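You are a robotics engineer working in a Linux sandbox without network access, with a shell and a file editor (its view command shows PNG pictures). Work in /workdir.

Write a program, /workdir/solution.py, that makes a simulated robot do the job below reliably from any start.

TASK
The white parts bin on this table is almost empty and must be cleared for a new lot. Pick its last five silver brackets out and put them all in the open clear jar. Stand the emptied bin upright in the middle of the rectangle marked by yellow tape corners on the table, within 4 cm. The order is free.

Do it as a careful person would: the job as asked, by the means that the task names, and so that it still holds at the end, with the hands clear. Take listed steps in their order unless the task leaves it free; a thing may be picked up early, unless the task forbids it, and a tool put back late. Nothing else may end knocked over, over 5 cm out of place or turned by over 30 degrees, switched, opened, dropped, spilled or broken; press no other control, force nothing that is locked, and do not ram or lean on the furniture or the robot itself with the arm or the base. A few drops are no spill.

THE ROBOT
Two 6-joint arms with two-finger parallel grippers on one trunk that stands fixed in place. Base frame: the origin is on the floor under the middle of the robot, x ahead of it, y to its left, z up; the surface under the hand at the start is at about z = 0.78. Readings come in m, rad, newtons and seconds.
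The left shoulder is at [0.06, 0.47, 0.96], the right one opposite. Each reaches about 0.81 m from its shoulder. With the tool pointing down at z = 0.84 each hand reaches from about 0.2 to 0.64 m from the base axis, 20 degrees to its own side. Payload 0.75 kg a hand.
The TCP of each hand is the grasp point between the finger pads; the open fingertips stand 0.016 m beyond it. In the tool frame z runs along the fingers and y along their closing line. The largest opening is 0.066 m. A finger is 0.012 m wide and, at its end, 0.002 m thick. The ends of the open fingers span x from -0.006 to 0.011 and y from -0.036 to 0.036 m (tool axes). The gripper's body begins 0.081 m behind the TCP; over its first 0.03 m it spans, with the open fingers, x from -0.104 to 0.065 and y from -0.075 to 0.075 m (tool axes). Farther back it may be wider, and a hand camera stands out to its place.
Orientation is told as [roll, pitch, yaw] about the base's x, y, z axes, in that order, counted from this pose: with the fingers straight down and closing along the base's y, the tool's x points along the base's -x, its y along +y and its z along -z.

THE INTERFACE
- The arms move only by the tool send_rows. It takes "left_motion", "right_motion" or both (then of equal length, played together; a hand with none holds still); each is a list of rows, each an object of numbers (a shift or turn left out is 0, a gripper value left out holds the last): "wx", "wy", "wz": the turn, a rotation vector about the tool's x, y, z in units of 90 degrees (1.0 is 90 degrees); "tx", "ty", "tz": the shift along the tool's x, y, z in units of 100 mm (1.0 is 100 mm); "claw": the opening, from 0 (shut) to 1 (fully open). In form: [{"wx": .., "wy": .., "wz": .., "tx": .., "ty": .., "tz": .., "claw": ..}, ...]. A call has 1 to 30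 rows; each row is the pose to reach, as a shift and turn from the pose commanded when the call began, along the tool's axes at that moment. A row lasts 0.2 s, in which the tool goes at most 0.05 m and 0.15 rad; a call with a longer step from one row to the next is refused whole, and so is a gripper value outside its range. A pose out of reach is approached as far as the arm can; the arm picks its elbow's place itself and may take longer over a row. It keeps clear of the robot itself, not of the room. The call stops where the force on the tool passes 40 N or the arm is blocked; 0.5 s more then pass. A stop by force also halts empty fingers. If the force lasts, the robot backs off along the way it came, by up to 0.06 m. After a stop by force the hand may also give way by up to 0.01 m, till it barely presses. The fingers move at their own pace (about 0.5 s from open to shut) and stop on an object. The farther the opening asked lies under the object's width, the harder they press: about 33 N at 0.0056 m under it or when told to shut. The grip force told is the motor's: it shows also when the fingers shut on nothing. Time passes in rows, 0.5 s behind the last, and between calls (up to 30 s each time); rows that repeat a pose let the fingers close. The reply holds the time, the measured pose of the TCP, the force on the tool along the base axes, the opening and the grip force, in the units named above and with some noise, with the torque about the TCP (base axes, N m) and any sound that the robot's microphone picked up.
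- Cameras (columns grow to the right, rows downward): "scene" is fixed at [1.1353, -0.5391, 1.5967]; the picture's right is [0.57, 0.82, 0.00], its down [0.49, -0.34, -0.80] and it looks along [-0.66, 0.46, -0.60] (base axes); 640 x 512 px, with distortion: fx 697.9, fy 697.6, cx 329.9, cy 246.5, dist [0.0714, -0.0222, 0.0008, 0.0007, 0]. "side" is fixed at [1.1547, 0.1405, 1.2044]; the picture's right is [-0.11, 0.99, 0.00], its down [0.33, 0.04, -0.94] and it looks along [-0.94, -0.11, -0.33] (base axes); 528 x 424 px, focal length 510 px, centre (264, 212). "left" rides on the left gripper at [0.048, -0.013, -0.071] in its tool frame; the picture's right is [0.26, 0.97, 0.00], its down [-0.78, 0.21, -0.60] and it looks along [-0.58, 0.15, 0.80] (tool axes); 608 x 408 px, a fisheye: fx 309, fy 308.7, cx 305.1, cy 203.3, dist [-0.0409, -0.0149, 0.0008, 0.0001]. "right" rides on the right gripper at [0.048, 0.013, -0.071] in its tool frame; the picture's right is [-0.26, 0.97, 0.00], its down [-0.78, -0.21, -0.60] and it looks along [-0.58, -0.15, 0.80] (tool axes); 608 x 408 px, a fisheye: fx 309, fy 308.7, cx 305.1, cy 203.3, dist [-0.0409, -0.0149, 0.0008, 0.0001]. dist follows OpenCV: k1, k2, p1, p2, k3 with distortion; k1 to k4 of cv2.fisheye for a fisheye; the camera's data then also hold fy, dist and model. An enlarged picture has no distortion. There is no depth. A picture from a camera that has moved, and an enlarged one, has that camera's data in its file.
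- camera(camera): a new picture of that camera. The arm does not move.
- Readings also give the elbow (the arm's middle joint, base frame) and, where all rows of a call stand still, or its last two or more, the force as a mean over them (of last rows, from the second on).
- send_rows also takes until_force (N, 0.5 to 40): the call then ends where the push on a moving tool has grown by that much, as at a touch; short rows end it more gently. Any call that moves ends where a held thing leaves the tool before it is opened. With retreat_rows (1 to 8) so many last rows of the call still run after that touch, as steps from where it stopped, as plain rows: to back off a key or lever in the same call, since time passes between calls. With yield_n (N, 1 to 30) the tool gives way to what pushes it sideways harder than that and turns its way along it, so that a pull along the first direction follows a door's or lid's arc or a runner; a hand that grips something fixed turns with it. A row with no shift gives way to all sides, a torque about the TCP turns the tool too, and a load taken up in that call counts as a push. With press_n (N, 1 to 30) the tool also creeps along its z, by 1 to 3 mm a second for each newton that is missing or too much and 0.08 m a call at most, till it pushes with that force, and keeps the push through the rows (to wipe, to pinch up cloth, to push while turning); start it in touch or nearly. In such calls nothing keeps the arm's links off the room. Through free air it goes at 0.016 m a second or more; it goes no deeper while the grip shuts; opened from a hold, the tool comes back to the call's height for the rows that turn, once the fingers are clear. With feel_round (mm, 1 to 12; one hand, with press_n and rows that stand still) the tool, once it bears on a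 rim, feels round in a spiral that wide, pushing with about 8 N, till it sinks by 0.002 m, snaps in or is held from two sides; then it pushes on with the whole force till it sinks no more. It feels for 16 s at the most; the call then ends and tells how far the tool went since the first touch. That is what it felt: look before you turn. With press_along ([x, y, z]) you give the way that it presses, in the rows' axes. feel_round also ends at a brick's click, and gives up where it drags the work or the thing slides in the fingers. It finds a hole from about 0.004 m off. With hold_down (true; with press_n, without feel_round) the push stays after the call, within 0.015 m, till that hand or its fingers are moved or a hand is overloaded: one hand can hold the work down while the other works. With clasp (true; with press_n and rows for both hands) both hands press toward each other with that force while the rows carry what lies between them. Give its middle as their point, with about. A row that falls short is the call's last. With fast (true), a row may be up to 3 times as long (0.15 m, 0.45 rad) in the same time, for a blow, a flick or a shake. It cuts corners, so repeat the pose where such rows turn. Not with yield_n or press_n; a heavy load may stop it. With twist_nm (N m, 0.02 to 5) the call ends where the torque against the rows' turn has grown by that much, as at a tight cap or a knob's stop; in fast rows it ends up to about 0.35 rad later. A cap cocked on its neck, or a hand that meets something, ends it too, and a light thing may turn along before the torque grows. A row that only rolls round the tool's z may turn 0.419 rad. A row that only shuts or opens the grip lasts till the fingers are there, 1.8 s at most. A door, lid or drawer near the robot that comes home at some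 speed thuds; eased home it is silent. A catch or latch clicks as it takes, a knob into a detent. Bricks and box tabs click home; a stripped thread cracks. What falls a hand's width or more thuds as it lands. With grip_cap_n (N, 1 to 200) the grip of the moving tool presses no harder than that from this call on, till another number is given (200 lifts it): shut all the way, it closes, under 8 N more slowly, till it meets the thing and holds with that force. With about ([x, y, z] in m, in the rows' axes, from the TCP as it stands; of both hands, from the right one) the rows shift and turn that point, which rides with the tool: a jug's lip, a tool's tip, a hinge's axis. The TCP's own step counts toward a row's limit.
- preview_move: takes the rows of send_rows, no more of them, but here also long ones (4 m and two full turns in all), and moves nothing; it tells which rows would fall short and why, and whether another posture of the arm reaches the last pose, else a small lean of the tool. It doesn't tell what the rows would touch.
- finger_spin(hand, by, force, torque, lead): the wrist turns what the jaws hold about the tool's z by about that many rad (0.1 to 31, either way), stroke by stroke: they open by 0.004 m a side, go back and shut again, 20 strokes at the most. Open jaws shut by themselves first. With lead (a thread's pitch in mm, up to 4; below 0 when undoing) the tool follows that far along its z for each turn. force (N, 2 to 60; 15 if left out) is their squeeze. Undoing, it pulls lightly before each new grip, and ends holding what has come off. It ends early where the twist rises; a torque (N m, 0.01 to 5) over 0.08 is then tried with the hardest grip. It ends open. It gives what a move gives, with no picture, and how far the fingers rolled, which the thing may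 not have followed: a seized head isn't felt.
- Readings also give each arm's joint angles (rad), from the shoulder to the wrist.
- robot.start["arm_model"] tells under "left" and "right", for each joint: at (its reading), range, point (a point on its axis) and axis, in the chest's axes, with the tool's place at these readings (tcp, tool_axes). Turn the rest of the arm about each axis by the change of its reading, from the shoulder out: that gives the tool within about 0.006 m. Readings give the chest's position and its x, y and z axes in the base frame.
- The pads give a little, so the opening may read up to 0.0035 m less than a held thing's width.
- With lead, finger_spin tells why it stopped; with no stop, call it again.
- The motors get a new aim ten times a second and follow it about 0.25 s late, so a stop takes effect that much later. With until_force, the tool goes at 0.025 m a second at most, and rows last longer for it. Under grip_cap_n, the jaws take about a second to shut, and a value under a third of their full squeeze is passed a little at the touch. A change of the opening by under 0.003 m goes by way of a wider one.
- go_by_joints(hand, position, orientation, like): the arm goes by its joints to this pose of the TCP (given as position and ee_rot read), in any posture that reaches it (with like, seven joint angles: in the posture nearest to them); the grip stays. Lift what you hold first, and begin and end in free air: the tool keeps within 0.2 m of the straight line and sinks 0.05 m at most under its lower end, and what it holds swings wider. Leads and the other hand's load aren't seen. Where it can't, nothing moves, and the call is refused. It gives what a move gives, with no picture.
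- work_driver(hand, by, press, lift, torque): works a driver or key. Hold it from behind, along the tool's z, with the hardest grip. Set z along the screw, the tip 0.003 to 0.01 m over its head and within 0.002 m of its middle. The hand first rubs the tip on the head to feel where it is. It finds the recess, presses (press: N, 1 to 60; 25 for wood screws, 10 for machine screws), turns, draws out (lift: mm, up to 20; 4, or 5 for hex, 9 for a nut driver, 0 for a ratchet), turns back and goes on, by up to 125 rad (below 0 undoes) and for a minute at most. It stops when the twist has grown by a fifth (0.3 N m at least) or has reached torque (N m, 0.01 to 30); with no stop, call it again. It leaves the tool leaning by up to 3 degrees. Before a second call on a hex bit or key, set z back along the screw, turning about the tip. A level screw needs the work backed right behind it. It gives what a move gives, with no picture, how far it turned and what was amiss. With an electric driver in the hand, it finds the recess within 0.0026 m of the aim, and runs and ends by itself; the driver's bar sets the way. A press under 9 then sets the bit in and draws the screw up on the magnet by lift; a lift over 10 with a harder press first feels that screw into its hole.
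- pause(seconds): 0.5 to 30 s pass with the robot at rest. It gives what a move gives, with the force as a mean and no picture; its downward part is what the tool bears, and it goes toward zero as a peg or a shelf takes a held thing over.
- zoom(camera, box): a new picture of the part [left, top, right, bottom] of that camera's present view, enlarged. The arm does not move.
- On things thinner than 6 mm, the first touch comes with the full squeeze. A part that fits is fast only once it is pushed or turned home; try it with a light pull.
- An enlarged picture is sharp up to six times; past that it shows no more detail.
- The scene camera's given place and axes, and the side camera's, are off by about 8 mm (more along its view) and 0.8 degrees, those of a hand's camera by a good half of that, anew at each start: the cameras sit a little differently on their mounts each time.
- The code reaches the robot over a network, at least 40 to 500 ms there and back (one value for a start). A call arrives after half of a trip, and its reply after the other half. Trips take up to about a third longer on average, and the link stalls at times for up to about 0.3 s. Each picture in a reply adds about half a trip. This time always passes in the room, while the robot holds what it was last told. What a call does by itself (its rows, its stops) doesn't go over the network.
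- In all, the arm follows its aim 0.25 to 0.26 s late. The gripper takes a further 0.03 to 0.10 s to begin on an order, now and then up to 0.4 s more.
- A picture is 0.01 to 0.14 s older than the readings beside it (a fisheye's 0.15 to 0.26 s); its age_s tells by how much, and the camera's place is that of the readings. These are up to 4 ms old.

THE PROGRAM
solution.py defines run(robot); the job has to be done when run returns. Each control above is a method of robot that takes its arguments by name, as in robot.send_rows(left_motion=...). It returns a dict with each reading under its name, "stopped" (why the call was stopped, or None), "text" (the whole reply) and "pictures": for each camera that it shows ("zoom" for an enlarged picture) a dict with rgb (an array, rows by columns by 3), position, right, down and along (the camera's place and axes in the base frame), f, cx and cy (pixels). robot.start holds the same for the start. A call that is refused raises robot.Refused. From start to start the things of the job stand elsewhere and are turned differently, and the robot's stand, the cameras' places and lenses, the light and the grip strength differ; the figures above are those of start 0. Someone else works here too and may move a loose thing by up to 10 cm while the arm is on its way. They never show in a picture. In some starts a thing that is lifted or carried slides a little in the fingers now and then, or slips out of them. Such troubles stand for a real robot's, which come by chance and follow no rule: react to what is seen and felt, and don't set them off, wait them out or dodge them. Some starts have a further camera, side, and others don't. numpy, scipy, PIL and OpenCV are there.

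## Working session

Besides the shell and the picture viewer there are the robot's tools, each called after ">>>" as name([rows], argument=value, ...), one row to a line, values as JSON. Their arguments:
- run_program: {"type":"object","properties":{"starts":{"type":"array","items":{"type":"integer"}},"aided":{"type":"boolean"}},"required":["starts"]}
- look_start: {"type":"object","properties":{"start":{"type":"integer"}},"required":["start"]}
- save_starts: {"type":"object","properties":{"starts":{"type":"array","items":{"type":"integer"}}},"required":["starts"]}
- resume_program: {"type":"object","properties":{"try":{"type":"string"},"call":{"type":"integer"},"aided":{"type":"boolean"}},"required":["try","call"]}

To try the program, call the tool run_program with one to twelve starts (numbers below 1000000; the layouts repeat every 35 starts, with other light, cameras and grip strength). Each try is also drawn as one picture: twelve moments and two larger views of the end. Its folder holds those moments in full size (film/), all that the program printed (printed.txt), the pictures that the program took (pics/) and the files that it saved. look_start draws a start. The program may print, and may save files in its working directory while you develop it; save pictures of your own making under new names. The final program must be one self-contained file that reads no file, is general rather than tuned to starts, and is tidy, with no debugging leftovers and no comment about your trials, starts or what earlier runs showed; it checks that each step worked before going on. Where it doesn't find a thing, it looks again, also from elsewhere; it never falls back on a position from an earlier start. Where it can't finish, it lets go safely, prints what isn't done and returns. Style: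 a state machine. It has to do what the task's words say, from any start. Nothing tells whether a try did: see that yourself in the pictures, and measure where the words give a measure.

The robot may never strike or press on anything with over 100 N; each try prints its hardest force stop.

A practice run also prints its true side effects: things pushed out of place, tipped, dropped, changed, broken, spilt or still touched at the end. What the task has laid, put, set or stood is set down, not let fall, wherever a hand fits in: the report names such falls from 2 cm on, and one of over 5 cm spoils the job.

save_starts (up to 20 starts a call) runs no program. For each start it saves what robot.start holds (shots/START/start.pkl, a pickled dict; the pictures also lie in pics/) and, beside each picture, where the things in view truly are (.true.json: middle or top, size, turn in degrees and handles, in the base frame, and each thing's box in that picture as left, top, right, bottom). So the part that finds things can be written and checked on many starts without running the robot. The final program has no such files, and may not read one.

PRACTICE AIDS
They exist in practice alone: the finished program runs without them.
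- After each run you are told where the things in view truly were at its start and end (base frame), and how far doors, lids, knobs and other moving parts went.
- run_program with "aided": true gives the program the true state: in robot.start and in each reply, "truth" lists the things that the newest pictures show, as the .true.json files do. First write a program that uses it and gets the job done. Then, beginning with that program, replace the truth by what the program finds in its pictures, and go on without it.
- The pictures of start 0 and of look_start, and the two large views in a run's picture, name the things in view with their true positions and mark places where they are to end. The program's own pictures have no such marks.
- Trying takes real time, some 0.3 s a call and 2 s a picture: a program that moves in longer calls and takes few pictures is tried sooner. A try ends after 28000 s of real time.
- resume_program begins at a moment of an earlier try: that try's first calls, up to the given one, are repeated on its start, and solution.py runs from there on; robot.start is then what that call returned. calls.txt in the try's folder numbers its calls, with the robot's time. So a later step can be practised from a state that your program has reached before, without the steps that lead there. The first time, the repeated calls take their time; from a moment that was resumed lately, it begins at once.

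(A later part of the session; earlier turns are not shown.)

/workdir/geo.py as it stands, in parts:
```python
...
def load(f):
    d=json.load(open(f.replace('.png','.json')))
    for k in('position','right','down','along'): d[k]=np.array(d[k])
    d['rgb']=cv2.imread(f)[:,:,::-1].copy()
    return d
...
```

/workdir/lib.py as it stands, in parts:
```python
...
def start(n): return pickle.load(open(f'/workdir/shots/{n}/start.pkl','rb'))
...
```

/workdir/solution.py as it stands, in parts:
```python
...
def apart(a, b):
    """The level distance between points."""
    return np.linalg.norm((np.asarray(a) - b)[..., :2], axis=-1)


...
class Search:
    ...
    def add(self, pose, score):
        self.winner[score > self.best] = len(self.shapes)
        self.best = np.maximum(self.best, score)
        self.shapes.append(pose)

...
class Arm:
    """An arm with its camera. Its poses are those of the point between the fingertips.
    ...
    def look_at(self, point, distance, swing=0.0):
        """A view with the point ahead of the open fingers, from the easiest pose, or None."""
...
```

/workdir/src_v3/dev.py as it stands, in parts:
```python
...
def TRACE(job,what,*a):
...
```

View /workdir/runs/026_start314159/film.png

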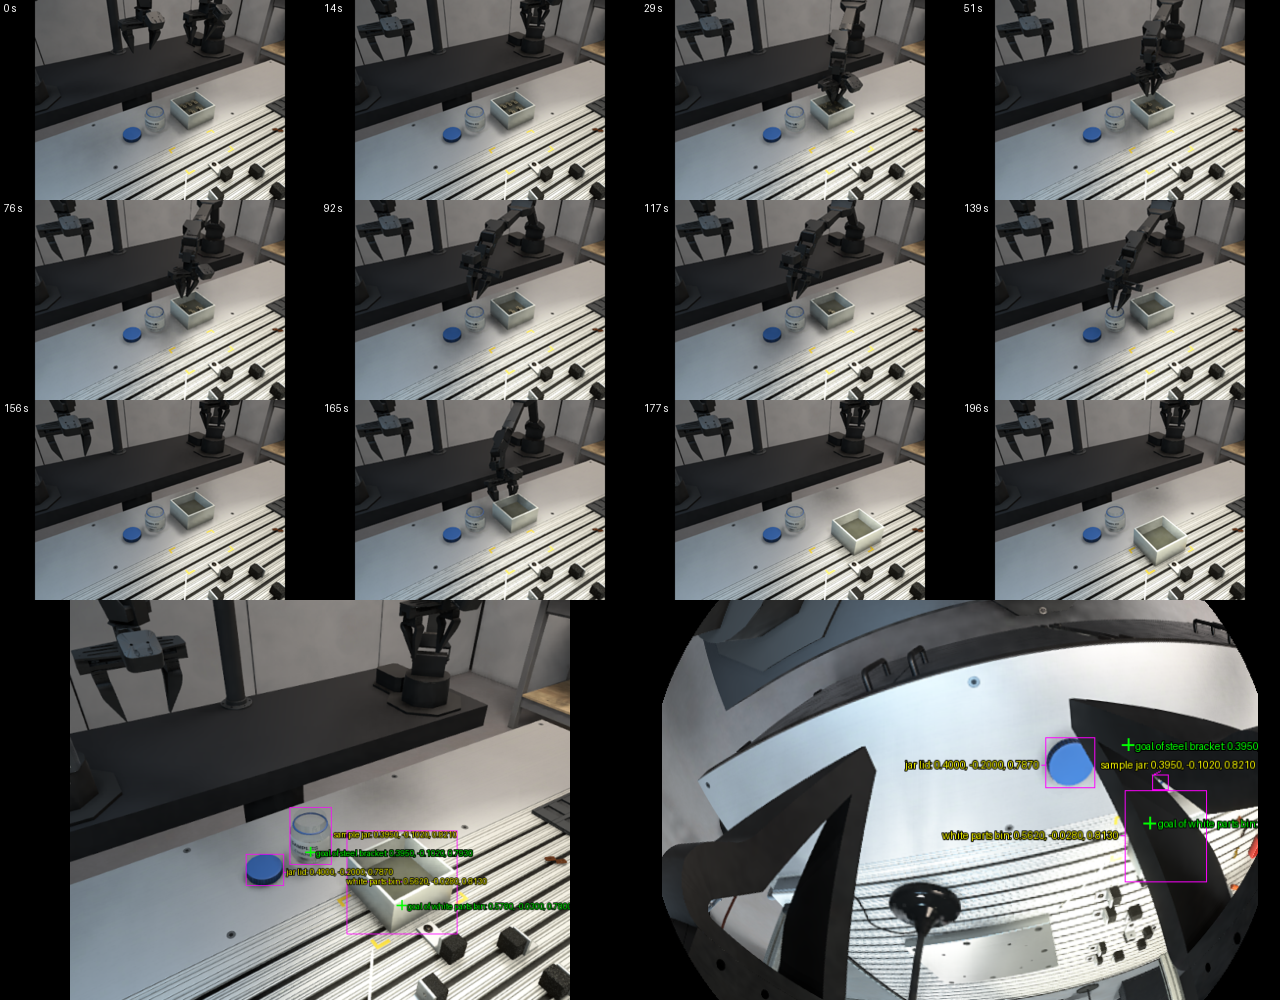

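```bash
cd /workdir && cat final_v1.py > solution.py && cat >> solution.py <<'E'


def run(robot):
    import pickle
    class R:
        Refused = robot.Refused
        def __getattr__(s, k): return getattr(robot, k)
    r = R(); r.start = dict(robot.pause(seconds=0.5)); r.start['pictures'] = {}
    r.start['arm_model'] = pickle.load(open('/workdir/shots/0/start.pkl', 'rb'))['arm_model']
    seen, jar = set(), []
    def note():
        for c in ('scene', 'right', 'left'):
            reply = robot.camera(camera=c); r.start['pictures'][c] = reply['pictures'][c]
            for t in reply.get('truth', []):
                if t['name'] == 'steel bracket': seen.add(tuple(t['centre']))
                if t['name'] == 'sample jar': jar[:] = t['centre']
    note()
    arm = Arm(r, 'right')
    for swing in (0, 0.7, -0.5):
        if len(seen) >= 5: break
        arm.look_at(np.array([jar[0], jar[1], 0.80]), 0.25, swing); note()
    print('brackets: (mm from the jar axis, z)', sorted((round(1000 * float(apart(c, jar))), c[2]) for c in seen))
E
python3 -m py_compile solution.py && echo ok
```

```text
ok
```

>>> resume_program(try="026_start314159", call=155, aided=true)

```text
start 314159: the program ran to its end; ended at 198 s after 4 calls; force stops 0; side effects: none; picture: runs/027_start314159/film.png
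truly, at the start (base frame, m): steel bracket middle [0.398, 0.05, 0.824], turned 0.0 degrees; sample jar middle [0.395, -0.102, 0.821], turned 39.0 degrees; steel bracket middle [0.398, 0.077, 0.824], turned 0.0 degrees; steel bracket middle [0.398, 0.023, 0.824], turned 0.0 degrees; steel bracket middle [0.442, 0.068, 0.824], turned 0.0 degrees; steel bracket middle [0.442, 0.032, 0.824], turned 0.0 degrees; white parts bin middle [0.42, 0.05, 0.813], turned -90.0 degrees; yellow tape marks top [0.578, -0.03, 0.78], turned -90.0 degrees; jar lid middle [0.4, -0.2, 0.787], turned -90.0 degrees; rusty bracket middle [0.65, 0.265, 0.784], turned -127.0 degrees
truly, at the end (base frame, m): steel bracket middle [0.397, -0.113, 0.79], turned -61.0 degrees; sample jar middle [0.395, -0.102, 0.821], turned 39.0 degrees; steel bracket middle [0.4, -0.114, 0.788], turned 116.0 degrees; steel bracket middle [0.409, -0.099, 0.791], turned -56.0 degrees; steel bracket middle [0.407, -0.084, 0.789], turned -33.0 degrees; steel bracket middle [0.398, -0.107, 0.792], turned -51.0 degrees; white parts bin middle [0.562, -0.028, 0.813], turned -89.0 degrees; yellow tape marks top [0.578, -0.03, 0.78], turned -90.0 degrees; jar lid middle [0.4, -0.2, 0.787], turned -90.0 degrees
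truly, parts that move: left cupboard right door turns from 0 (shut) to 100 (open) degrees: 0 at the start, 0 to 0 on the way, 0 at the end
brackets: (mm from the jar axis, z) [(6, 0.792), (11, 0.79), (13, 0.788), (14, 0.791), (22, 0.789)]
```

>>> resume_program(try="026_start92", call=158, aided=true)

```text
start 92: the program ran to its end; ended at 193 s after 4 calls; force stops 0; side effects: none; picture: runs/028_start92/film.png
truly, at the start (base frame, m): steel bracket middle [0.398, 0.1, 0.824], turned 0.0 degrees; sample jar middle [0.401, -0.034, 0.821], turned 32.0 degrees; steel bracket middle [0.398, 0.127, 0.824], turned 0.0 degrees; steel bracket middle [0.398, 0.073, 0.824], turned 0.0 degrees; steel bracket middle [0.442, 0.118, 0.824], turned 0.0 degrees; steel bracket middle [0.442, 0.082, 0.824], turned 0.0 degrees; white parts bin middle [0.42, 0.1, 0.813], turned -90.0 degrees; yellow tape marks top [0.578, 0.02, 0.78], turned -90.0 degrees; jar lid middle [0.4, -0.15, 0.787], turned -90.0 degrees
truly, at the end (base frame, m): steel bracket middle [0.416, -0.024, 0.788], turned -44.0 degrees; sample jar middle [0.401, -0.034, 0.821], turned 32.0 degrees; steel bracket middle [0.41, -0.041, 0.788], turned -49.0 degrees; steel bracket middle [0.397, -0.036, 0.79], turned -71.0 degrees; steel bracket middle [0.403, -0.03, 0.792], turned -66.0 degrees; steel bracket middle [0.387, -0.051, 0.792], turned -30.0 degrees; white parts bin middle [0.554, 0.017, 0.813], turned -90.0 degrees; jar lid middle [0.4, -0.15, 0.787], turned -90.0 degrees
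truly, parts that move: left cupboard right door turns from 0 (shut) to 100 (open) degrees: 0 at the start, 0 to 0 on the way, 0 at the end; index button slides from 0 (shut) to 3 (open) mm: -0 at the start, -0 to -0 on the way, -0 at the end
brackets: (mm from the jar axis, z) [(4, 0.79), (4, 0.792), (11, 0.788), (18, 0.788), (22, 0.792)]
```

>>> resume_program(try="026_start135", call=155, aided=true)

```text
start 135: the program ran to its end; ended at 226 s after 4 calls; force stops 0; side effects: none; picture: runs/029_start135/film.png
truly, at the start (base frame, m): steel bracket middle [0.398, 0.1, 0.824], turned 0.0 degrees; sample jar middle [0.407, -0.042, 0.821], turned 160.0 degrees; steel bracket middle [0.398, 0.127, 0.824], turned 0.0 degrees; steel bracket middle [0.398, 0.073, 0.824], turned 0.0 degrees; steel bracket middle [0.442, 0.118, 0.824], turned 0.0 degrees; steel bracket middle [0.442, 0.082, 0.824], turned 0.0 degrees; white parts bin middle [0.42, 0.1, 0.813], turned -90.0 degrees; yellow tape marks top [0.578, 0.02, 0.78], turned -90.0 degrees; jar lid middle [0.4, -0.15, 0.787], turned -90.0 degrees
truly, at the end (base frame, m): steel bracket middle [0.403, -0.029, 0.792], turned -57.0 degrees; sample jar middle [0.407, -0.042, 0.821], turned 160.0 degrees; steel bracket middle [0.39, -0.045, 0.788], turned -56.0 degrees; steel bracket middle [0.416, -0.047, 0.788], turned -48.0 degrees; steel bracket middle [0.415, -0.05, 0.799], turned -52.0 degrees; steel bracket middle [0.406, -0.04, 0.79], turned -56.0 degrees; white parts bin middle [0.555, 0.023, 0.813], turned -90.0 degrees; yellow tape marks top [0.578, 0.02, 0.78], turned -90.0 degrees; jar lid middle [0.4, -0.15, 0.787], turned -90.0 degrees
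truly, parts that move: left cupboard right door turns from 0 (shut) to 100 (open) degrees: 0 at the start, 0 to 0 on the way, 0 at the end; index button slides from 0 (shut) to 3 (open) mm: -0 at the start, -0 to -0 on the way, -0 at the end
brackets: (mm from the jar axis, z) [(2, 0.79), (10, 0.788), (11, 0.799), (14, 0.792), (17, 0.788)]
```

>>> resume_program(try="026_start1234", call=155, aided=true)

```text
start 1234: the program ran to its end; ended at 226 s after 4 calls; force stops 0; side effects: none; picture: runs/030_start1234/film.png
truly, at the start (base frame, m): steel bracket middle [0.398, 0.05, 0.824], turned 0.0 degrees; sample jar middle [0.401, -0.095, 0.821], turned 134.0 degrees; steel bracket middle [0.398, 0.077, 0.824], turned 0.0 degrees; steel bracket middle [0.398, 0.023, 0.824], turned 0.0 degrees; steel bracket middle [0.442, 0.068, 0.824], turned 0.0 degrees; steel bracket middle [0.442, 0.032, 0.824], turned 0.0 degrees; white parts bin middle [0.42, 0.05, 0.813], turned -90.0 degrees; yellow tape marks top [0.578, -0.03, 0.78], turned -90.0 degrees; jar lid middle [0.4, -0.2, 0.787], turned -90.0 degrees; rusty bracket middle [0.65, 0.265, 0.784], turned -127.0 degrees
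truly, at the end (base frame, m): steel bracket middle [0.397, -0.094, 0.794], turned -59.0 degrees; sample jar middle [0.4, -0.095, 0.821], turned 133.0 degrees; steel bracket middle [0.403, -0.104, 0.788], turned -59.0 degrees; steel bracket middle [0.401, -0.1, 0.792], turned -61.0 degrees; steel bracket middle [0.404, -0.101, 0.79], turned -59.0 degrees; steel bracket middle [0.389, -0.085, 0.796], turned -78.0 degrees; white parts bin middle [0.557, -0.027, 0.813], turned -89.0 degrees; yellow tape marks top [0.578, -0.03, 0.78], turned -90.0 degrees; jar lid middle [0.4, -0.2, 0.787], turned -90.0 degrees
truly, parts that move: left cupboard right door turns from 0 (shut) to 100 (open) degrees: 0 at the start, 0 to 0 on the way, 0 at the end; index button slides from 0 (shut) to 3 (open) mm: -0 at the start, -0 to -0 on the way, -0 at the end
brackets: (mm from the jar axis, z) [(3, 0.794), (5, 0.792), (7, 0.79), (9, 0.788), (15, 0.796)]
```

>>> resume_program(try="026_start88888", call=155, aided=true)

```text
start 88888: the program ran to its end; ended at 204 s after 4 calls; force stops 0; side effects: none; picture: runs/031_start88888/film.png
truly, at the start (base frame, m): steel bracket middle [0.398, 0.05, 0.824], turned 0.0 degrees; sample jar middle [0.397, -0.085, 0.821], turned -28.0 degrees; steel bracket middle [0.398, 0.077, 0.824], turned 0.0 degrees; steel bracket middle [0.398, 0.023, 0.824], turned 0.0 degrees; steel bracket middle [0.442, 0.068, 0.824], turned 0.0 degrees; steel bracket middle [0.442, 0.032, 0.824], turned 0.0 degrees; white parts bin middle [0.42, 0.05, 0.813], turned -90.0 degrees; yellow tape marks top [0.578, -0.03, 0.78], turned -90.0 degrees; jar lid middle [0.4, -0.2, 0.787], turned -90.0 degrees; rusty bracket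 middle [0.65, 0.265, 0.784], turned -127.0 degrees; pocket tray middle [0.582, 0.43, 0.784], turned -90.0 degrees; black bracket middle [0.705, 0.315, 0.784], turned -65.0 degrees
truly, at the end (base frame, m): steel bracket middle [0.4, -0.095, 0.79], turned -58.0 degrees; sample jar middle [0.396, -0.085, 0.821], turned -27.0 degrees; steel bracket middle [0.402, -0.099, 0.788], turned 119.0 degrees; steel bracket middle [0.395, -0.085, 0.792], turned -61.0 degrees; steel bracket middle [0.397, -0.094, 0.801], turned -62.0 degrees; steel bracket middle [0.388, -0.072, 0.794], turned -35.0 degrees; white parts bin middle [0.551, -0.033, 0.813], turned -90.0 degrees; yellow tape marks top [0.578, -0.03, 0.78], turned -90.0 degrees; jar lid middle [0.4, -0.2, 0.787], turned -90.0 degrees
truly, parts that move: left cupboard right door turns from 0 (shut) to 100 (open) degrees: 0 at the start, 0 to 0 on the way, 0 at the end; index button slides from 0 (shut) to 3 (open) mm: -0 at the start, -0 to -0 on the way, -0 at the end
brackets: (mm from the jar axis, z) [(1, 0.792), (9, 0.801), (11, 0.79), (15, 0.788), (15, 0.794)]
```

>>> resume_program(try="026_start654321", call=149, aided=true)

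```text
start 654321: the program ran to its end; ended at 226 s after 4 calls; force stops 0; side effects: none; picture: runs/032_start654321/film.png
truly, at the start (base frame, m): steel bracket middle [0.398, 0.05, 0.824], turned 0.0 degrees; sample jar middle [0.407, -0.079, 0.821], turned 84.0 degrees; steel bracket middle [0.398, 0.077, 0.824], turned 0.0 degrees; steel bracket middle [0.398, 0.023, 0.824], turned 0.0 degrees; steel bracket middle [0.442, 0.068, 0.824], turned 0.0 degrees; steel bracket middle [0.442, 0.032, 0.824], turned 0.0 degrees; white parts bin middle [0.42, 0.05, 0.813], turned -90.0 degrees; yellow tape marks top [0.578, -0.03, 0.78], turned -90.0 degrees; jar lid middle [0.4, -0.2, 0.787], turned -90.0 degrees
truly, at the end (base frame, m): steel bracket middle [0.412, -0.08, 0.79], turned -50.0 degrees; sample jar middle [0.407, -0.08, 0.821], turned 85.0 degrees; steel bracket middle [0.414, -0.091, 0.788], turned -79.0 degrees; steel bracket middle [0.389, -0.075, 0.788], turned -85.0 degrees; steel bracket middle [0.399, -0.099, 0.79], turned -22.0 degrees; steel bracket middle [0.409, -0.093, 0.799], turned -62.0 degrees; white parts bin middle [0.557, -0.03, 0.813], turned -90.0 degrees; yellow tape marks top [0.578, -0.03, 0.78], turned -90.0 degrees; jar lid middle [0.4, -0.2, 0.787], turned -90.0 degrees
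truly, parts that move: left cupboard right door turns from 0 (shut) to 100 (open) degrees: 0 at the start, 0 to 0 on the way, 0 at the end; index button slides from 0 (shut) to 3 (open) mm: -0 at the start, -0 to -0 on the way, -0 at the end
brackets: (mm from the jar axis, z) [(5, 0.79), (13, 0.788), (13, 0.799), (19, 0.788), (21, 0.79)]
```

```bash
cd /workdir && cp final_v1.py solution.py && md5sum solution.py runs/026_start*/solution.py | awk '{print $1}' | sort | uniq -c && python3 -m py_compile solution.py && grep -c "pickle\|open(\|truth\|TRACE\|DBG" solution.py; tail -4 solution.py
for s in 33 34 51 92 135 1234 4567 88888 271828 314159 654321 777777; do printf "%-7s" $s; awk '$1+0>0{printf "%s", ($NF=="camera"?"c":"-")} END{print ""}' runs/026_start$s/calls.txt; done
```

```text
     13 102266da86b541c12d5d4fc7875037aa
0


def run(robot):
    Job(robot).run()
33     --c-c-c-ccc-c-c-------c--c-c----c-c--------c--c--c----c-c--------c--c--c----c-c--------c--c-c----c-c--------c--c--c----c-c-c-cccccc-c---------cc-c-------c
34     --c-c-c-ccc-c-c-------c--c--c----c-c--------c--c--c----c-c-------c-c--c----c-c--------c--c--c----c-c--------c--c--c----c-c-c-cccccc-c---------cc-c--------c
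51     --c-c-c-ccc-c-c--------c-c-c----c-c---------c--c--c----c-c--------c--c--c-----c-c--------c--c---c----c-c--------c--c--c----c-c-c-cccccc-c---------cc-c---------cc-c-------c
92     --c-c-c-ccc-c-c-------c---c--c----c-c--------c---c--c----c-c-------c--c--c----c-c-------c--c-c----c-c---------c---c---c----c-c-c-cccccc-c---------cc-c-------c
135    --c-c-c-ccc-c-c---------c--c--c----c-c-------c--c--c----c-c-------c--c--c----c-c--------c---c--c----c-c-------c-c--c----c-c-c-cccccc-c--------cc-c--------c
1234   --c-c-c-ccc-c-c-------c--c--c----c-c--------c--c--c----c-c--------c--c-c----c-c--------c--c-c----c-c--------c--c--c----c-c-c-cccccc-c---------cc-c--------c
4567   --c-c-c-ccc-c-c--------c--c--c----c-c-------c--c-c-----c-c--------c--c--c----c-c-------c---c--c----c-c-------c-c--c----c-c-c-cccccc-c---------cc-c--------c
88888  --c-c-c-ccc-c-c--------c--c-c----c-c--------c--c-c----c-c--------c--c--c----c-c--------c--c--c----c-c--------c-c---c----c-c-c-cccccc-c--------cc-c--------c
271828 --c-c-c-ccc-c-c-------c--c--c----c-c-------c--c-c----c-c-------c--c-c----c-c-------c--c--c----c-c--------c--c-c----c-c-c-cccccc-c---------cc-c-------c
314159 --c-c-c-ccc-c-c-------c---c---c----c-c-------c--c-c----c-c-------c-c--c----c-c--------c--c--c----c-c--------c--c-c----c-c-c-cccccc-c---------cc-cc--------c
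654321 --c-c-c-ccc-c-c-------c-c--c----c-c-------c--c-c----c-c--------c--c-c----c-c-------c--c-c----c-c-------c--c-c----c-c-c-cccccc-c---------cc-c--------c
777777 --c-c-c-ccc-c-c--------c--c--c----c-c-------c--c--c----c-c-------c-c--c----c-c--------c-c---c----c-c--------c--c--c----c-c-c-cccccc-c---------cc-c--------c
```

View /workdir/runs/026_start51/film.png

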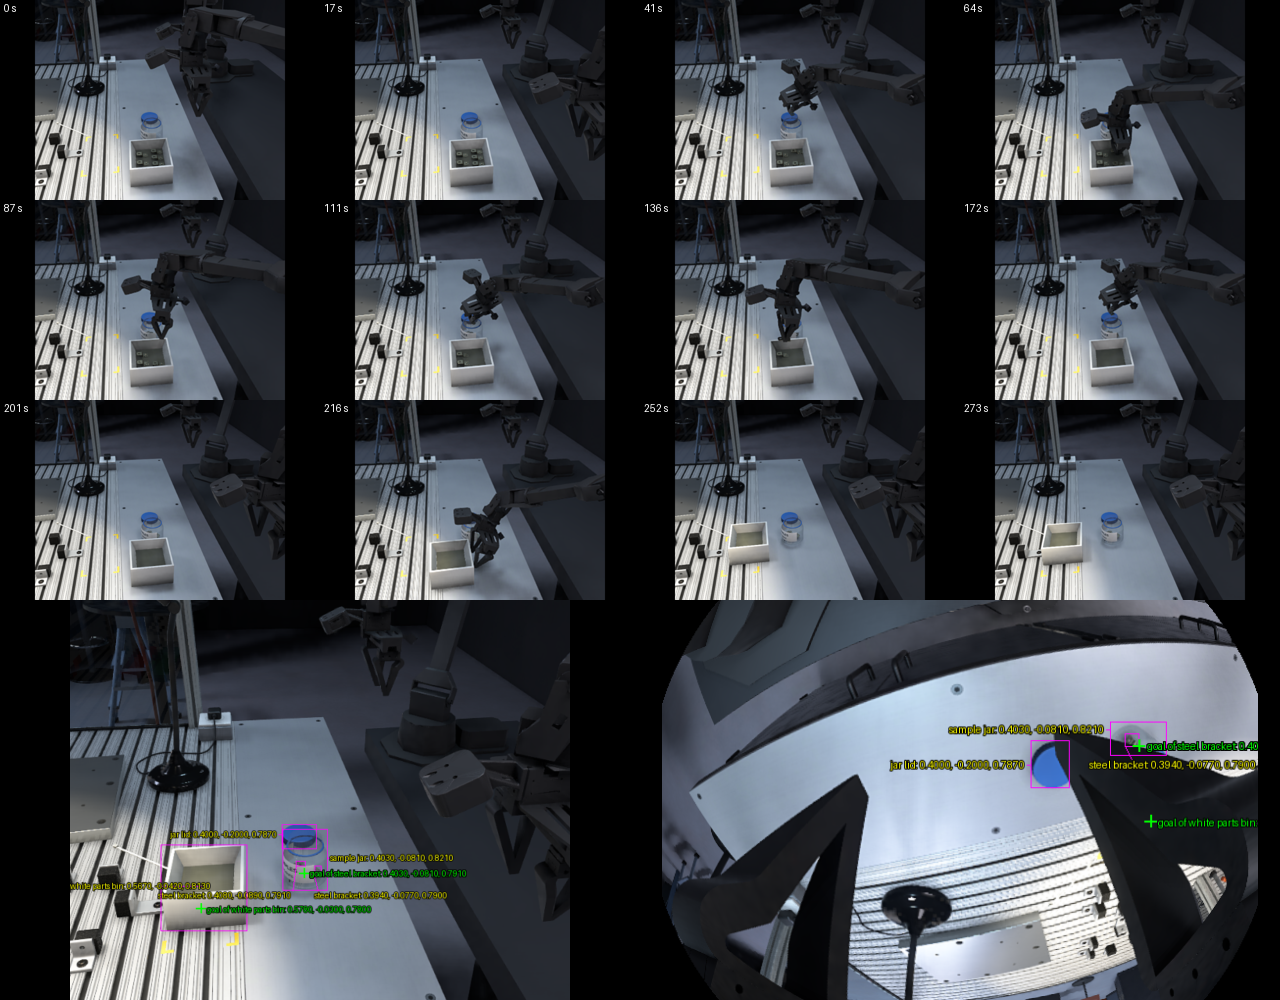

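```bash
cd /workdir && cat src/core.py src/see.py src/arm.py src/job.py | grep -v '^ *TRACE(\|^ *DBG' | md5sum && md5sum final_v1.py && sh build.sh hook_slip.py && echo built
```

```text
102266da86b541c12d5d4fc7875037aa  -
102266da86b541c12d5d4fc7875037aa  final_v1.py
built
```

>>> run_program(starts=[1,2,3,16,22,9,10,13], aided=true)

```text
start 1: the program ran to its end; ended at 1514 s after 936 calls; force stops 1, the hardest at 40 N; side effects: none; picture: runs/033_start1/film.png
truly, at the start (base frame, m): steel bracket middle [0.398, 0.05, 0.824], turned 0.0 degrees; sample jar middle [0.394, -0.101, 0.821], turned -115.0 degrees; steel bracket middle [0.398, 0.077, 0.824], turned 0.0 degrees; steel bracket middle [0.398, 0.023, 0.824], turned 0.0 degrees; steel bracket middle [0.442, 0.068, 0.824], turned 0.0 degrees; steel bracket middle [0.442, 0.032, 0.824], turned 0.0 degrees; white parts bin middle [0.42, 0.05, 0.813], turned -90.0 degrees; yellow tape marks top [0.578, -0.03, 0.78], turned -90.0 degrees; jar lid middle [0.4, -0.2, 0.787], turned -90.0 degrees; rusty bracket middle [0.65, 0.265, 0.784], turned -127.0 degrees
truly, at the end (base frame, m): steel bracket middle [0.385, -0.104, 0.791], turned 54.0 degrees; sample jar middle [0.394, -0.103, 0.821], turned -116.0 degrees; steel bracket middle [0.374, -0.108, 0.789], turned 104.0 degrees; steel bracket middle [0.411, -0.111, 0.789], turned -107.0 degrees; steel bracket middle [0.454, -0.082, 0.785], turned -2.0 degrees; steel bracket middle [0.398, -0.108, 0.79], turned -73.0 degrees; white parts bin middle [0.558, -0.033, 0.813], turned -89.0 degrees; jar lid middle [0.4, -0.2, 0.787], turned -90.0 degrees
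truly, parts that move: left cupboard right door turns from 0 (shut) to 100 (open) degrees: 0 at the start, 0 to 0 on the way, 0 at the end; right cupboard left door turns from 0 (shut) to 100 (open) degrees: 0 at the start, 0 to 0 on the way, 0 at the end; lamp button slides from 0 (shut) to 2 (open) mm: -0 at the start, -0 to -0 on the way, -0 at the end; lamp head turns from -30 (shut) to 45 (open) degrees: 45 at the start, 45 to 45 on the way, 45 at the end; index button slides from 0 (shut) to 3 (open) mm: -0 at the start, -0 to -0 on the way, -0 at the end
  drop 1 u=0.50 at [ 0.397 -0.013] on table: [] in jar 0 counted 0
  drop 4 u=0.62 at [ 0.412 -0.038] on table: [([0.454, -0.082], -2.0, 156)] in jar 2 counted 2
  MOVED 103 pick tcp [0.402 0.065 0.842] bracket [0.391, 0.048, 0.825] 20/6 d11; bin [0.415, 0.05, 0.813] -89/0 d5
  !! 105 carry tcp [ 0.395 -0.03   0.934] ['heard: thud', 'stopped in row 6 (left hand): the held thing left the tool; the commanded pose is now the measured one']
  drop 6 u=0.50 at [ 0.389 -0.024] on table: [([0.406, -0.048], 103.0, 15), ([0.408, -0.032], 136.0, 90), ([0.454, -0.082], -2.0, 156)] in jar 2 counted 2
  MOVED 506 pick tcp [ 0.402 -0.022  0.935] bracket [0.411, -0.046, 0.787] 99/90 d7
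  !! 664 pick tcp [0.21 0.01 0.81] ["left hand out of reach, approached as far as the arm can: row 1 (row 1: the arm would meet the robot's body; s"]
  !! 701 pick tcp [0.205 0.006 0.812] ["left hand out of reach, approached as far as the arm can: row 1 (row 1: the arm would meet the robot's body; s"]
  !! 727 pick tcp [0.248 0.025 0.8  ] ['stopped in row 1 (left hand): the force on the tool passed its limit at 40 N (the readings are from after the ']
visits next_chore:6 prepare:5 survey:5 choose_bracket:13 approach:72 pick:33 carry:8 note_loss:4 release:4 note_miss:63 search_table:145 plan_push:3 push:2 finish:1
Not done: only 4 of 5 brackets are known to be in the jar.

start 2: the program ran to its end; ended at 864 s after 611 calls; force stops 1, the hardest at 40 N; side effects: none; picture: runs/033_start2/film.png
truly, at the start (base frame, m): steel bracket middle [0.398, 0.05, 0.824], turned 0.0 degrees; sample jar middle [0.405, -0.076, 0.821], turned -100.0 degrees; steel bracket middle [0.398, 0.077, 0.824], turned 0.0 degrees; steel bracket middle [0.398, 0.023, 0.824], turned 0.0 degrees; steel bracket middle [0.442, 0.068, 0.824], turned 0.0 degrees; steel bracket middle [0.442, 0.032, 0.824], turned 0.0 degrees; white parts bin middle [0.42, 0.05, 0.813], turned -90.0 degrees; yellow tape marks top [0.578, -0.03, 0.78], turned -90.0 degrees; jar lid middle [0.4, -0.2, 0.787], turned -90.0 degrees; rusty bracket middle [0.65, 0.265, 0.784], turned -127.0 degrees
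truly, at the end (base frame, m): steel bracket middle [0.424, -0.078, 0.791], turned 95.0 degrees; sample jar middle [0.405, -0.076, 0.821], turned -100.0 degrees; steel bracket middle [0.386, -0.061, 0.791], turned 80.0 degrees; steel bracket middle [0.405, -0.075, 0.789], turned -54.0 degrees; steel bracket middle [0.417, -0.093, 0.798], turned -57.0 degrees; steel bracket middle [0.408, -0.091, 0.792], turned 122.0 degrees; white parts bin middle [0.567, -0.037, 0.813], turned -92.0 degrees; yellow tape marks top [0.578, -0.03, 0.78], turned -90.0 degrees; jar lid middle [0.4, -0.2, 0.787], turned -90.0 degrees
truly, parts that move: sample button slides from 0 (shut) to 2 (open) mm: -0 at the start, -0 to -0 on the way, -0 at the end; left cupboard right door turns from 0 (shut) to 100 (open) degrees: 0 at the start, 0 to 0 on the way, 0 at the end; right cupboard left door turns from 0 (shut) to 100 (open) degrees: 0 at the start, 0 to 0 on the way, 0 at the end; lamp button slides from 0 (shut) to 2 (open) mm: -0 at the start, -0 to -0 on the way, -0 at the end; lamp head turns from -30 (shut) to 45 (open) degrees: 45 at the start, 45 to 45 on the way, 45 at the end; index button slides from 0 (shut) to 3 (open) mm: -0 at the start, -0 to -0 on the way, -0 at the end
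  drop 2 u=-0.09 at [0.394 0.057] on table: [] in jar 1 counted 1
  drop 4 u=0.13 at [0.436 0.026] on table: [] in jar 2 counted 2
  drop 6 u=0.78 at [ 0.411 -0.04 ] on table: [([0.369, -0.036], 178.0, 180)] in jar 3 counted 3
  !! 302 approach tcp [0.192 0.027 0.851] ["left hand out of reach, approached as far as the arm can: row 9 (row 9: the arm would meet the robot's body; s"]
  !! 307 approach tcp [0.19  0.023 0.852] ["left hand out of reach, approached as far as the arm can: row 12 (row 12: the arm would meet the robot's body;"]
  !! 312 approach tcp [0.189 0.032 0.852] ["left hand out of reach, approached as far as the arm can: row 15 (row 15: the arm would meet the robot's body;"]
  !! 317 approach tcp [0.196 0.023 0.852] ["left hand out of reach, approached as far as the arm can: row 9 (row 9: the arm would meet the robot's body; s"]
  MOVED 458 pick tcp [ 0.363 -0.04   0.797] bracket [0.369, -0.015, 0.784] 178/180 d21; bin [0.42, 0.054, 0.813] -92/0 d5
  !! 458 pick tcp [ 0.363 -0.04   0.797] ['stopped in row 1 (right hand): the force on the tool passed its limit at 40 N (the readings are from after the']
visits next_chore:5 prepare:4 survey:4 choose_bracket:13 approach:25 pick:15 carry:8 release:5 note_loss:4 search_table:102 note_miss:16 plan_push:4 push:3 finish:1

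start 3: the program ran to its end; ended at 1315 s after 716 calls; force stops 4, the hardest at 40 N; side effects: none; picture: runs/033_start3/film.png
truly, at the start (base frame, m): steel bracket middle [0.398, 0.05, 0.824], turned 0.0 degrees; sample jar middle [0.395, -0.095, 0.821], turned 76.0 degrees; steel bracket middle [0.398, 0.077, 0.824], turned 0.0 degrees; steel bracket middle [0.398, 0.023, 0.824], turned 0.0 degrees; steel bracket middle [0.442, 0.068, 0.824], turned 0.0 degrees; steel bracket middle [0.442, 0.032, 0.824], turned 0.0 degrees; white parts bin middle [0.42, 0.05, 0.813], turned -90.0 degrees; yellow tape marks top [0.578, -0.03, 0.78], turned -90.0 degrees; jar lid middle [0.4, -0.2, 0.787], turned -90.0 degrees; rusty bracket middle [0.65, 0.265, 0.784], turned -127.0 degrees
truly, at the end (base frame, m): steel bracket middle [0.392, -0.085, 0.79], turned -60.0 degrees; sample jar middle [0.39, -0.084, 0.821], turned 73.0 degrees; steel bracket middle [0.387, -0.071, 0.792], turned -36.0 degrees; steel bracket middle [0.39, -0.093, 0.799], turned -33.0 degrees; steel bracket middle [0.444, -0.082, 0.784], turned 127.0 degrees; white parts bin middle [0.559, -0.032, 0.813], turned -90.0 degrees; yellow tape marks top [0.578, -0.03, 0.78], turned -90.0 degrees; jar lid middle [0.4, -0.2, 0.787], turned -90.0 degrees
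truly, parts that move: lamp button slides from 0 (shut) to 2 (open) mm: -0 at the start, -0 to -0 on the way, -0 at the end; sample button slides from 0 (shut) to 2 (open) mm: -0 at the start, -0 to -0 on the way, -0 at the end; left cupboard right door turns from 0 (shut) to 100 (open) degrees: 0 at the start, 0 to 0 on the way, 0 at the end; index button slides from 0 (shut) to 3 (open) mm: -0 at the start, -0 to -0 on the way, -0 at the end
  MOVED 21 pick tcp [0.403 0.08  0.836] bracket [0.399, 0.046, 0.824] 1/0 d4; bracket [0.399, 0.019, 0.824] 1/0 d4; bracket [0.443, 0.064, 0.824] 0/0 d4; bracket [0.443, 0.029, 0.824] 0/0 d3; bin [0.421, 0.047, 0.813] -89/0 d3
  drop 4 u=0.49 at [ 0.425 -0.011] on table: [] in jar 3 counted 3
  MOVED 103 pick tcp [0.44  0.038 0.922] bracket [0.419, 0.022, 0.824] -95/180 d4
  drop 5 u=0.38 at [ 0.429 -0.015] on table: [([0.443, -0.083], 136.0, 0)] in jar 3 counted 3
  drop 6 u=0.12 at [0.419 0.012] on table: [([0.443, -0.083], 136.0, 0)] in jar 3 counted 3
  !! 410 pick tcp [0.247 0.052 0.801] ['stopped in row 1 (right hand): the force on the tool passed its limit at 40 N (the readings are from after the']
  MOVED 546 approach tcp [ 0.436 -0.128  0.875] jar [0.403, -0.091, 0.826] 77/13 d10
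  MOVED 548 note_miss tcp [ 0.434 -0.127  0.911] jar [0.39, -0.084, 0.821] 73/0 d16
  !! 599 pick tcp [0.242 0.09  0.801] ['stopped in row 1 (right hand): the force on the tool passed its limit at 40 N (the readings are from after the']
  !! 611 pick tcp [0.236 0.092 0.8  ] ['stopped in row 1 (right hand): the force on the tool passed its limit at 40 N (the readings are from after the']
  !! 703 pick tcp [0.24  0.058 0.8  ] ['stopped in row 1 (right hand): the force on the tool passed its limit at 40 N (the readings are from after the']
visits next_chore:6 prepare:5 survey:5 choose_bracket:11 approach:42 pick:22 carry:7 release:4 note_loss:3 search_table:119 note_miss:35 plan_push:3 push:2 finish:1
Not done: only 4 of 5 brackets are known to be in the jar.

start 16: the program ran to its end; ended at 445 s after 283 calls; force stops 0; side effects: none; picture: runs/033_start16/film.png
truly, at the start (base frame, m): steel bracket middle [0.408, 0.067, 0.824], turned -2.0 degrees; sample jar middle [0.406, -0.08, 0.821], turned 109.0 degrees; steel bracket middle [0.409, 0.094, 0.824], turned -2.0 degrees; steel bracket middle [0.407, 0.04, 0.824], turned -2.0 degrees; steel bracket middle [0.453, 0.083, 0.824], turned -2.0 degrees; steel bracket middle [0.451, 0.047, 0.824], turned -2.0 degrees; white parts bin middle [0.43, 0.066, 0.813], turned -92.0 degrees; yellow tape marks top [0.578, -0.03, 0.78], turned -90.0 degrees; jar lid middle [0.4, -0.2, 0.787], turned -90.0 degrees; rusty bracket middle [0.65, 0.265, 0.784], turned -127.0 degrees
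truly, at the end (base frame, m): steel bracket middle [0.395, -0.076, 0.792], turned -58.0 degrees; sample jar middle [0.402, -0.082, 0.821], turned 110.0 degrees; steel bracket middle [0.403, -0.086, 0.788], turned -60.0 degrees; steel bracket middle [0.401, -0.084, 0.79], turned -62.0 degrees; steel bracket middle [0.384, -0.094, 0.788], turned 124.0 degrees; steel bracket middle [0.406, -0.06, 0.788], turned 169.0 degrees; white parts bin middle [0.564, -0.038, 0.813], turned -92.0 degrees; yellow tape marks top [0.578, -0.03, 0.78], turned -90.0 degrees; jar lid middle [0.4, -0.2, 0.787], turned -90.0 degrees
truly, parts that move: sample button slides from 0 (shut) to 2 (open) mm: -0 at the start, -0 to -0 on the way, -0 at the end; left cupboard right door turns from 0 (shut) to 100 (open) degrees: 0 at the start, 0 to 0 on the way, 0 at the end
  drop 4 u=0.33 at [0.432 0.024] on table: [] in jar 3 counted 3
  MOVED 101 pick tcp [0.453 0.043 0.842] bracket [0.432, 0.039, 0.825] -175/180 d15
  MOVED 102 pick tcp [0.45  0.048 0.921] bracket [0.428, 0.044, 0.824] -179/180 d6
  drop 5 u=0.69 at [ 0.417 -0.045] on table: [([0.47, -0.04], -90.0, 156)] in jar 3 counted 3
  drop 6 u=-0.00 at [0.424 0.041] on table: [([0.47, -0.04], -90.0, 156)] in jar 3 counted 3
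visits next_chore:4 prepare:3 survey:3 choose_bracket:10 approach:8 pick:8 carry:8 release:5 note_loss:3 search_table:23 plan_push:4 push:3 finish:1

start 22: the program ran to its end; ended at 721 s after 477 calls; force stops 0; side effects: none; picture: runs/033_start22/film.png
truly, at the start (base frame, m): steel bracket middle [0.398, 0.1, 0.824], turned 0.0 degrees; sample jar middle [0.401, -0.034, 0.821], turned 32.0 degrees; steel bracket middle [0.398, 0.127, 0.824], turned 0.0 degrees; steel bracket middle [0.398, 0.073, 0.824], turned 0.0 degrees; steel bracket middle [0.442, 0.118, 0.824], turned 0.0 degrees; steel bracket middle [0.442, 0.082, 0.824], turned 0.0 degrees; white parts bin middle [0.42, 0.1, 0.813], turned -90.0 degrees; yellow tape marks top [0.578, 0.02, 0.78], turned -90.0 degrees; jar lid middle [0.4, -0.15, 0.787], turned -90.0 degrees; rusty bracket middle [0.65, 0.315, 0.784], turned -127.0 degrees; pocket tray middle [0.582, 0.48, 0.784], turned -90.0 degrees
truly, at the end (base frame, m): steel bracket middle [0.394, -0.046, 0.79], turned -53.0 degrees; sample jar middle [0.401, -0.034, 0.821], turned 32.0 degrees; steel bracket middle [0.45, -0.017, 0.784], turned 136.0 degrees; steel bracket middle [0.399, -0.034, 0.799], turned -55.0 degrees; steel bracket middle [0.405, -0.034, 0.79], turned -58.0 degrees; white parts bin middle [0.569, 0.016, 0.813], turned -92.0 degrees; yellow tape marks top [0.578, 0.02, 0.78], turned -90.0 degrees; jar lid middle [0.4, -0.15, 0.787], turned -90.0 degrees
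truly, parts that move: left cupboard right door turns from 0 (shut) to 100 (open) degrees: 0 at the start, 0 to 0 on the way, 0 at the end; lamp head turns from -30 (shut) to 45 (open) degrees: 45 at the start, 45 to 45 on the way, 45 at the end; lamp button slides from 0 (shut) to 2 (open) mm: -0 at the start, -0 to -0 on the way, -0 at the end; index button slides from 0 (shut) to 3 (open) mm: -0 at the start, -0 to -0 on the way, -0 at the end
  MOVED 20 pick tcp [0.403 0.132 0.836] bracket [0.399, 0.097, 0.824] 0/0 d3; bracket [0.399, 0.07, 0.824] 0/0 d3; bracket [0.443, 0.115, 0.824] 0/0 d3; bin [0.421, 0.097, 0.813] -90/0 d3
  MOVED 42 pick tcp [0.402 0.075 0.836] bracket [0.441, 0.113, 0.824] 1/0 d3; bin [0.42, 0.095, 0.813] -89/0 d3
  drop 2 u=0.72 at [0.403 0.002] on table: [([0.45, -0.017], 136.0, 0)] in jar 1 counted 1
  MOVED 57 pick tcp [0.402 0.1   0.836] bin [0.42, 0.092, 0.813] -88/0 d3
  drop 5 u=0.05 at [0.436 0.113] on table: [([0.45, -0.017], 136.0, 0)] in jar 3 counted 3
  drop 6 u=0.47 at [0.421 0.051] on table: [([0.45, -0.017], 136.0, 0)] in jar 3 counted 3
visits next_chore:6 prepare:5 survey:5 choose_bracket:11 approach:14 pick:7 carry:7 release:4 note_loss:3 search_table:115 note_miss:7 plan_push:4 push:3 finish:1
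Not done: only 4 of 5 brackets are known to be in the jar.

start 9: the program ran to its end; ended at 248 s after 195 calls; force stops 0; side effects: none; picture: runs/033_start9/film.png
truly, at the start (base frame, m): steel bracket middle [0.398, 0.05, 0.824], turned 0.0 degrees; sample jar middle [0.401, -0.095, 0.821], turned 134.0 degrees; steel bracket middle [0.398, 0.077, 0.824], turned 0.0 degrees; steel bracket middle [0.398, 0.023, 0.824], turned 0.0 degrees; steel bracket middle [0.442, 0.068, 0.824], turned 0.0 degrees; steel bracket middle [0.442, 0.032, 0.824], turned 0.0 degrees; white parts bin middle [0.42, 0.05, 0.813], turned -90.0 degrees; yellow tape marks top [0.578, -0.03, 0.78], turned -90.0 degrees; jar lid middle [0.4, -0.2, 0.787], turned -90.0 degrees; rusty bracket middle [0.65, 0.265, 0.784], turned -127.0 degrees; pocket tray middle [0.582, 0.43, 0.784], turned -90.0 degrees; black bracket middle [0.705, 0.315, 0.784], turned -65.0 degrees
truly, at the end (base frame, m): steel bracket middle [0.404, -0.1, 0.799], turned -58.0 degrees; sample jar middle [0.401, -0.096, 0.821], turned 134.0 degrees; steel bracket middle [0.404, -0.082, 0.788], turned -130.0 degrees; steel bracket middle [0.394, -0.119, 0.791], turned -3.0 degrees; steel bracket middle [0.41, -0.107, 0.789], turned -52.0 degrees; white parts bin middle [0.561, -0.03, 0.813], turned -89.0 degrees; yellow tape marks top [0.578, -0.03, 0.78], turned -90.0 degrees; jar lid middle [0.4, -0.2, 0.787], turned -90.0 degrees
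truly, parts that move: lamp button slides from 0 (shut) to 2 (open) mm: -0 at the start, -0 to -0 on the way, -0 at the end; left cupboard right door turns from 0 (shut) to 100 (open) degrees: 0 at the start, 0 to 0 on the way, 0 at the end
  drop 2 u=0.31 at [0.398 0.001] on table: [] in jar 1 counted 1
  drop 4 u=0.17 at [0.435 0.041] on table: [] in jar 2 counted 2
  drop 6 u=-0.09 at [0.399 0.014] on table: [] in jar 3 counted 3
visits next_chore:3 prepare:2 survey:2 choose_bracket:9 approach:8 pick:8 carry:8 release:5 note_loss:3 plan_push:3 push:2 finish:1

start 10: the program ran to its end; ended at 703 s after 500 calls; force stops 0; side effects: none; picture: runs/033_start10/film.png
truly, at the start (base frame, m): steel bracket middle [0.398, 0.1, 0.824], turned 0.0 degrees; sample jar middle [0.407, -0.032, 0.821], turned 103.0 degrees; steel bracket middle [0.398, 0.127, 0.824], turned 0.0 degrees; steel bracket middle [0.398, 0.073, 0.824], turned 0.0 degrees; steel bracket middle [0.442, 0.118, 0.824], turned 0.0 degrees; steel bracket middle [0.442, 0.082, 0.824], turned 0.0 degrees; white parts bin middle [0.42, 0.1, 0.813], turned -90.0 degrees; yellow tape marks top [0.578, 0.02, 0.78], turned -90.0 degrees; jar lid middle [0.4, -0.15, 0.787], turned -90.0 degrees
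truly, at the end (base frame, m): steel bracket middle [0.427, -0.024, 0.793], turned -64.0 degrees; sample jar middle [0.407, -0.032, 0.821], turned 101.0 degrees; steel bracket middle [0.427, -0.043, 0.797], turned -108.0 degrees; steel bracket middle [0.399, -0.021, 0.792], turned -71.0 degrees; steel bracket middle [0.408, -0.038, 0.788], turned -57.0 degrees; steel bracket middle [0.405, -0.031, 0.79], turned -57.0 degrees; white parts bin middle [0.56, 0.022, 0.813], turned -91.0 degrees; yellow tape marks top [0.578, 0.02, 0.78], turned -90.0 degrees; jar lid middle [0.4, -0.15, 0.787], turned -90.0 degrees
truly, parts that move: right cupboard left door turns from 0 (shut) to 100 (open) degrees: 0 at the start, 0 to 0 on the way, 0 at the end; left cupboard right door turns from 0 (shut) to 100 (open) degrees: 0 at the start, 0 to 0 on the way, 0 at the end; lamp button slides from 0 (shut) to 2 (open) mm: -0 at the start, -0 to -0 on the way, -0 at the end; lamp head turns from -30 (shut) to 45 (open) degrees: 45 at the start, 45 to 45 on the way, 45 at the end; index button slides from 0 (shut) to 3 (open) mm: -0 at the start, -0 to -0 on the way, -0 at the end; reset button slides from 0 (shut) to 3 (open) mm: -0 at the start, -0 to -0 on the way, -0 at the end
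  drop 3 u=0.65 at [0.404 0.015] on table: [([0.444, 0.012], -71.0, 156)] in jar 2 counted 2
  drop 5 u=0.39 at [0.402 0.066] on table: [([0.444, 0.012], -71.0, 156)] in jar 3 counted 3
  drop 6 u=0.44 at [0.428 0.034] on table: [([0.444, 0.012], -71.0, 156), ([0.565, 0.107], -178.0, 16)] in jar 3 counted 3
  MOVED 153 pick tcp [0.434 0.131 0.838] bin [0.415, 0.099, 0.813] -89/0 d6
visits next_chore:5 prepare:4 survey:4 choose_bracket:15 approach:27 pick:13 carry:8 release:5 note_loss:3 note_miss:19 search_table:63 plan_push:3 push:2 finish:1

start 13: the program ran to its end; ended at 748 s after 489 calls; force stops 0; side effects: none; picture: runs/033_start13/film.png
truly, at the start (base frame, m): steel bracket middle [0.398, 0.05, 0.824], turned 0.0 degrees; sample jar middle [0.402, -0.083, 0.821], turned 4.0 degrees; steel bracket middle [0.398, 0.077, 0.824], turned 0.0 degrees; steel bracket middle [0.398, 0.023, 0.824], turned 0.0 degrees; steel bracket middle [0.442, 0.068, 0.824], turned 0.0 degrees; steel bracket middle [0.442, 0.032, 0.824], turned 0.0 degrees; white parts bin middle [0.42, 0.05, 0.813], turned -90.0 degrees; yellow tape marks top [0.578, -0.03, 0.78], turned -90.0 degrees; jar lid middle [0.4, -0.2, 0.787], turned -90.0 degrees; rusty bracket middle [0.65, 0.265, 0.784], turned -127.0 degrees
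truly, at the end (base frame, m): steel bracket middle [0.392, -0.109, 0.789], turned -14.0 degrees; sample jar middle [0.397, -0.089, 0.821], turned 2.0 degrees; steel bracket middle [0.392, -0.075, 0.788], turned -56.0 degrees; steel bracket middle [0.405, -0.075, 0.791], turned -89.0 degrees; steel bracket middle [0.412, -0.09, 0.789], turned -15.0 degrees; steel bracket middle [0.398, -0.099, 0.791], turned -4.0 degrees; white parts bin middle [0.565, -0.027, 0.813], turned -89.0 degrees; jar lid middle [0.4, -0.2, 0.787], turned -90.0 degrees
truly, parts that move: index button slides from 0 (shut) to 3 (open) mm: -0 at the start, -0 to -0 on the way, -0 at the end; lamp button slides from 0 (shut) to 2 (open) mm: -0 at the start, -0 to -0 on the way, -0 at the end; left cupboard right door turns from 0 (shut) to 100 (open) degrees: 0 at the start, 0 to 0 on the way, 0 at the end; lamp head turns from -30 (shut) to 45 (open) degrees: 45 at the start, 45 to 45 on the way, 45 at the end
  MOVED 21 pick tcp [0.404 0.076 0.836] bracket [0.399, 0.02, 0.824] 0/0 d3
  drop 1 u=0.54 at [ 0.405 -0.009] on table: [] in jar 0 counted 0
  drop 2 u=0.78 at [ 0.408 -0.06 ] on table: [([0.471, -0.049], 53.0, 0)] in jar 0 counted 0
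  drop 6 u=-0.14 at [ 0.465 -0.051] on table: [([0.458, -0.013], -79.0, 180)] in jar 4 counted 3
visits next_chore:6 prepare:5 survey:5 choose_bracket:11 approach:13 pick:10 carry:7 note_loss:3 release:4 search_table:111 note_miss:6 plan_push:3 push:2 finish:1
Not done: only 4 of 5 brackets are known to be in the jar.
```

```bash
cd /workdir && cp final_v1.py solution.py && md5sum solution.py
```

```text
102266da86b541c12d5d4fc7875037aa  solution.py
```

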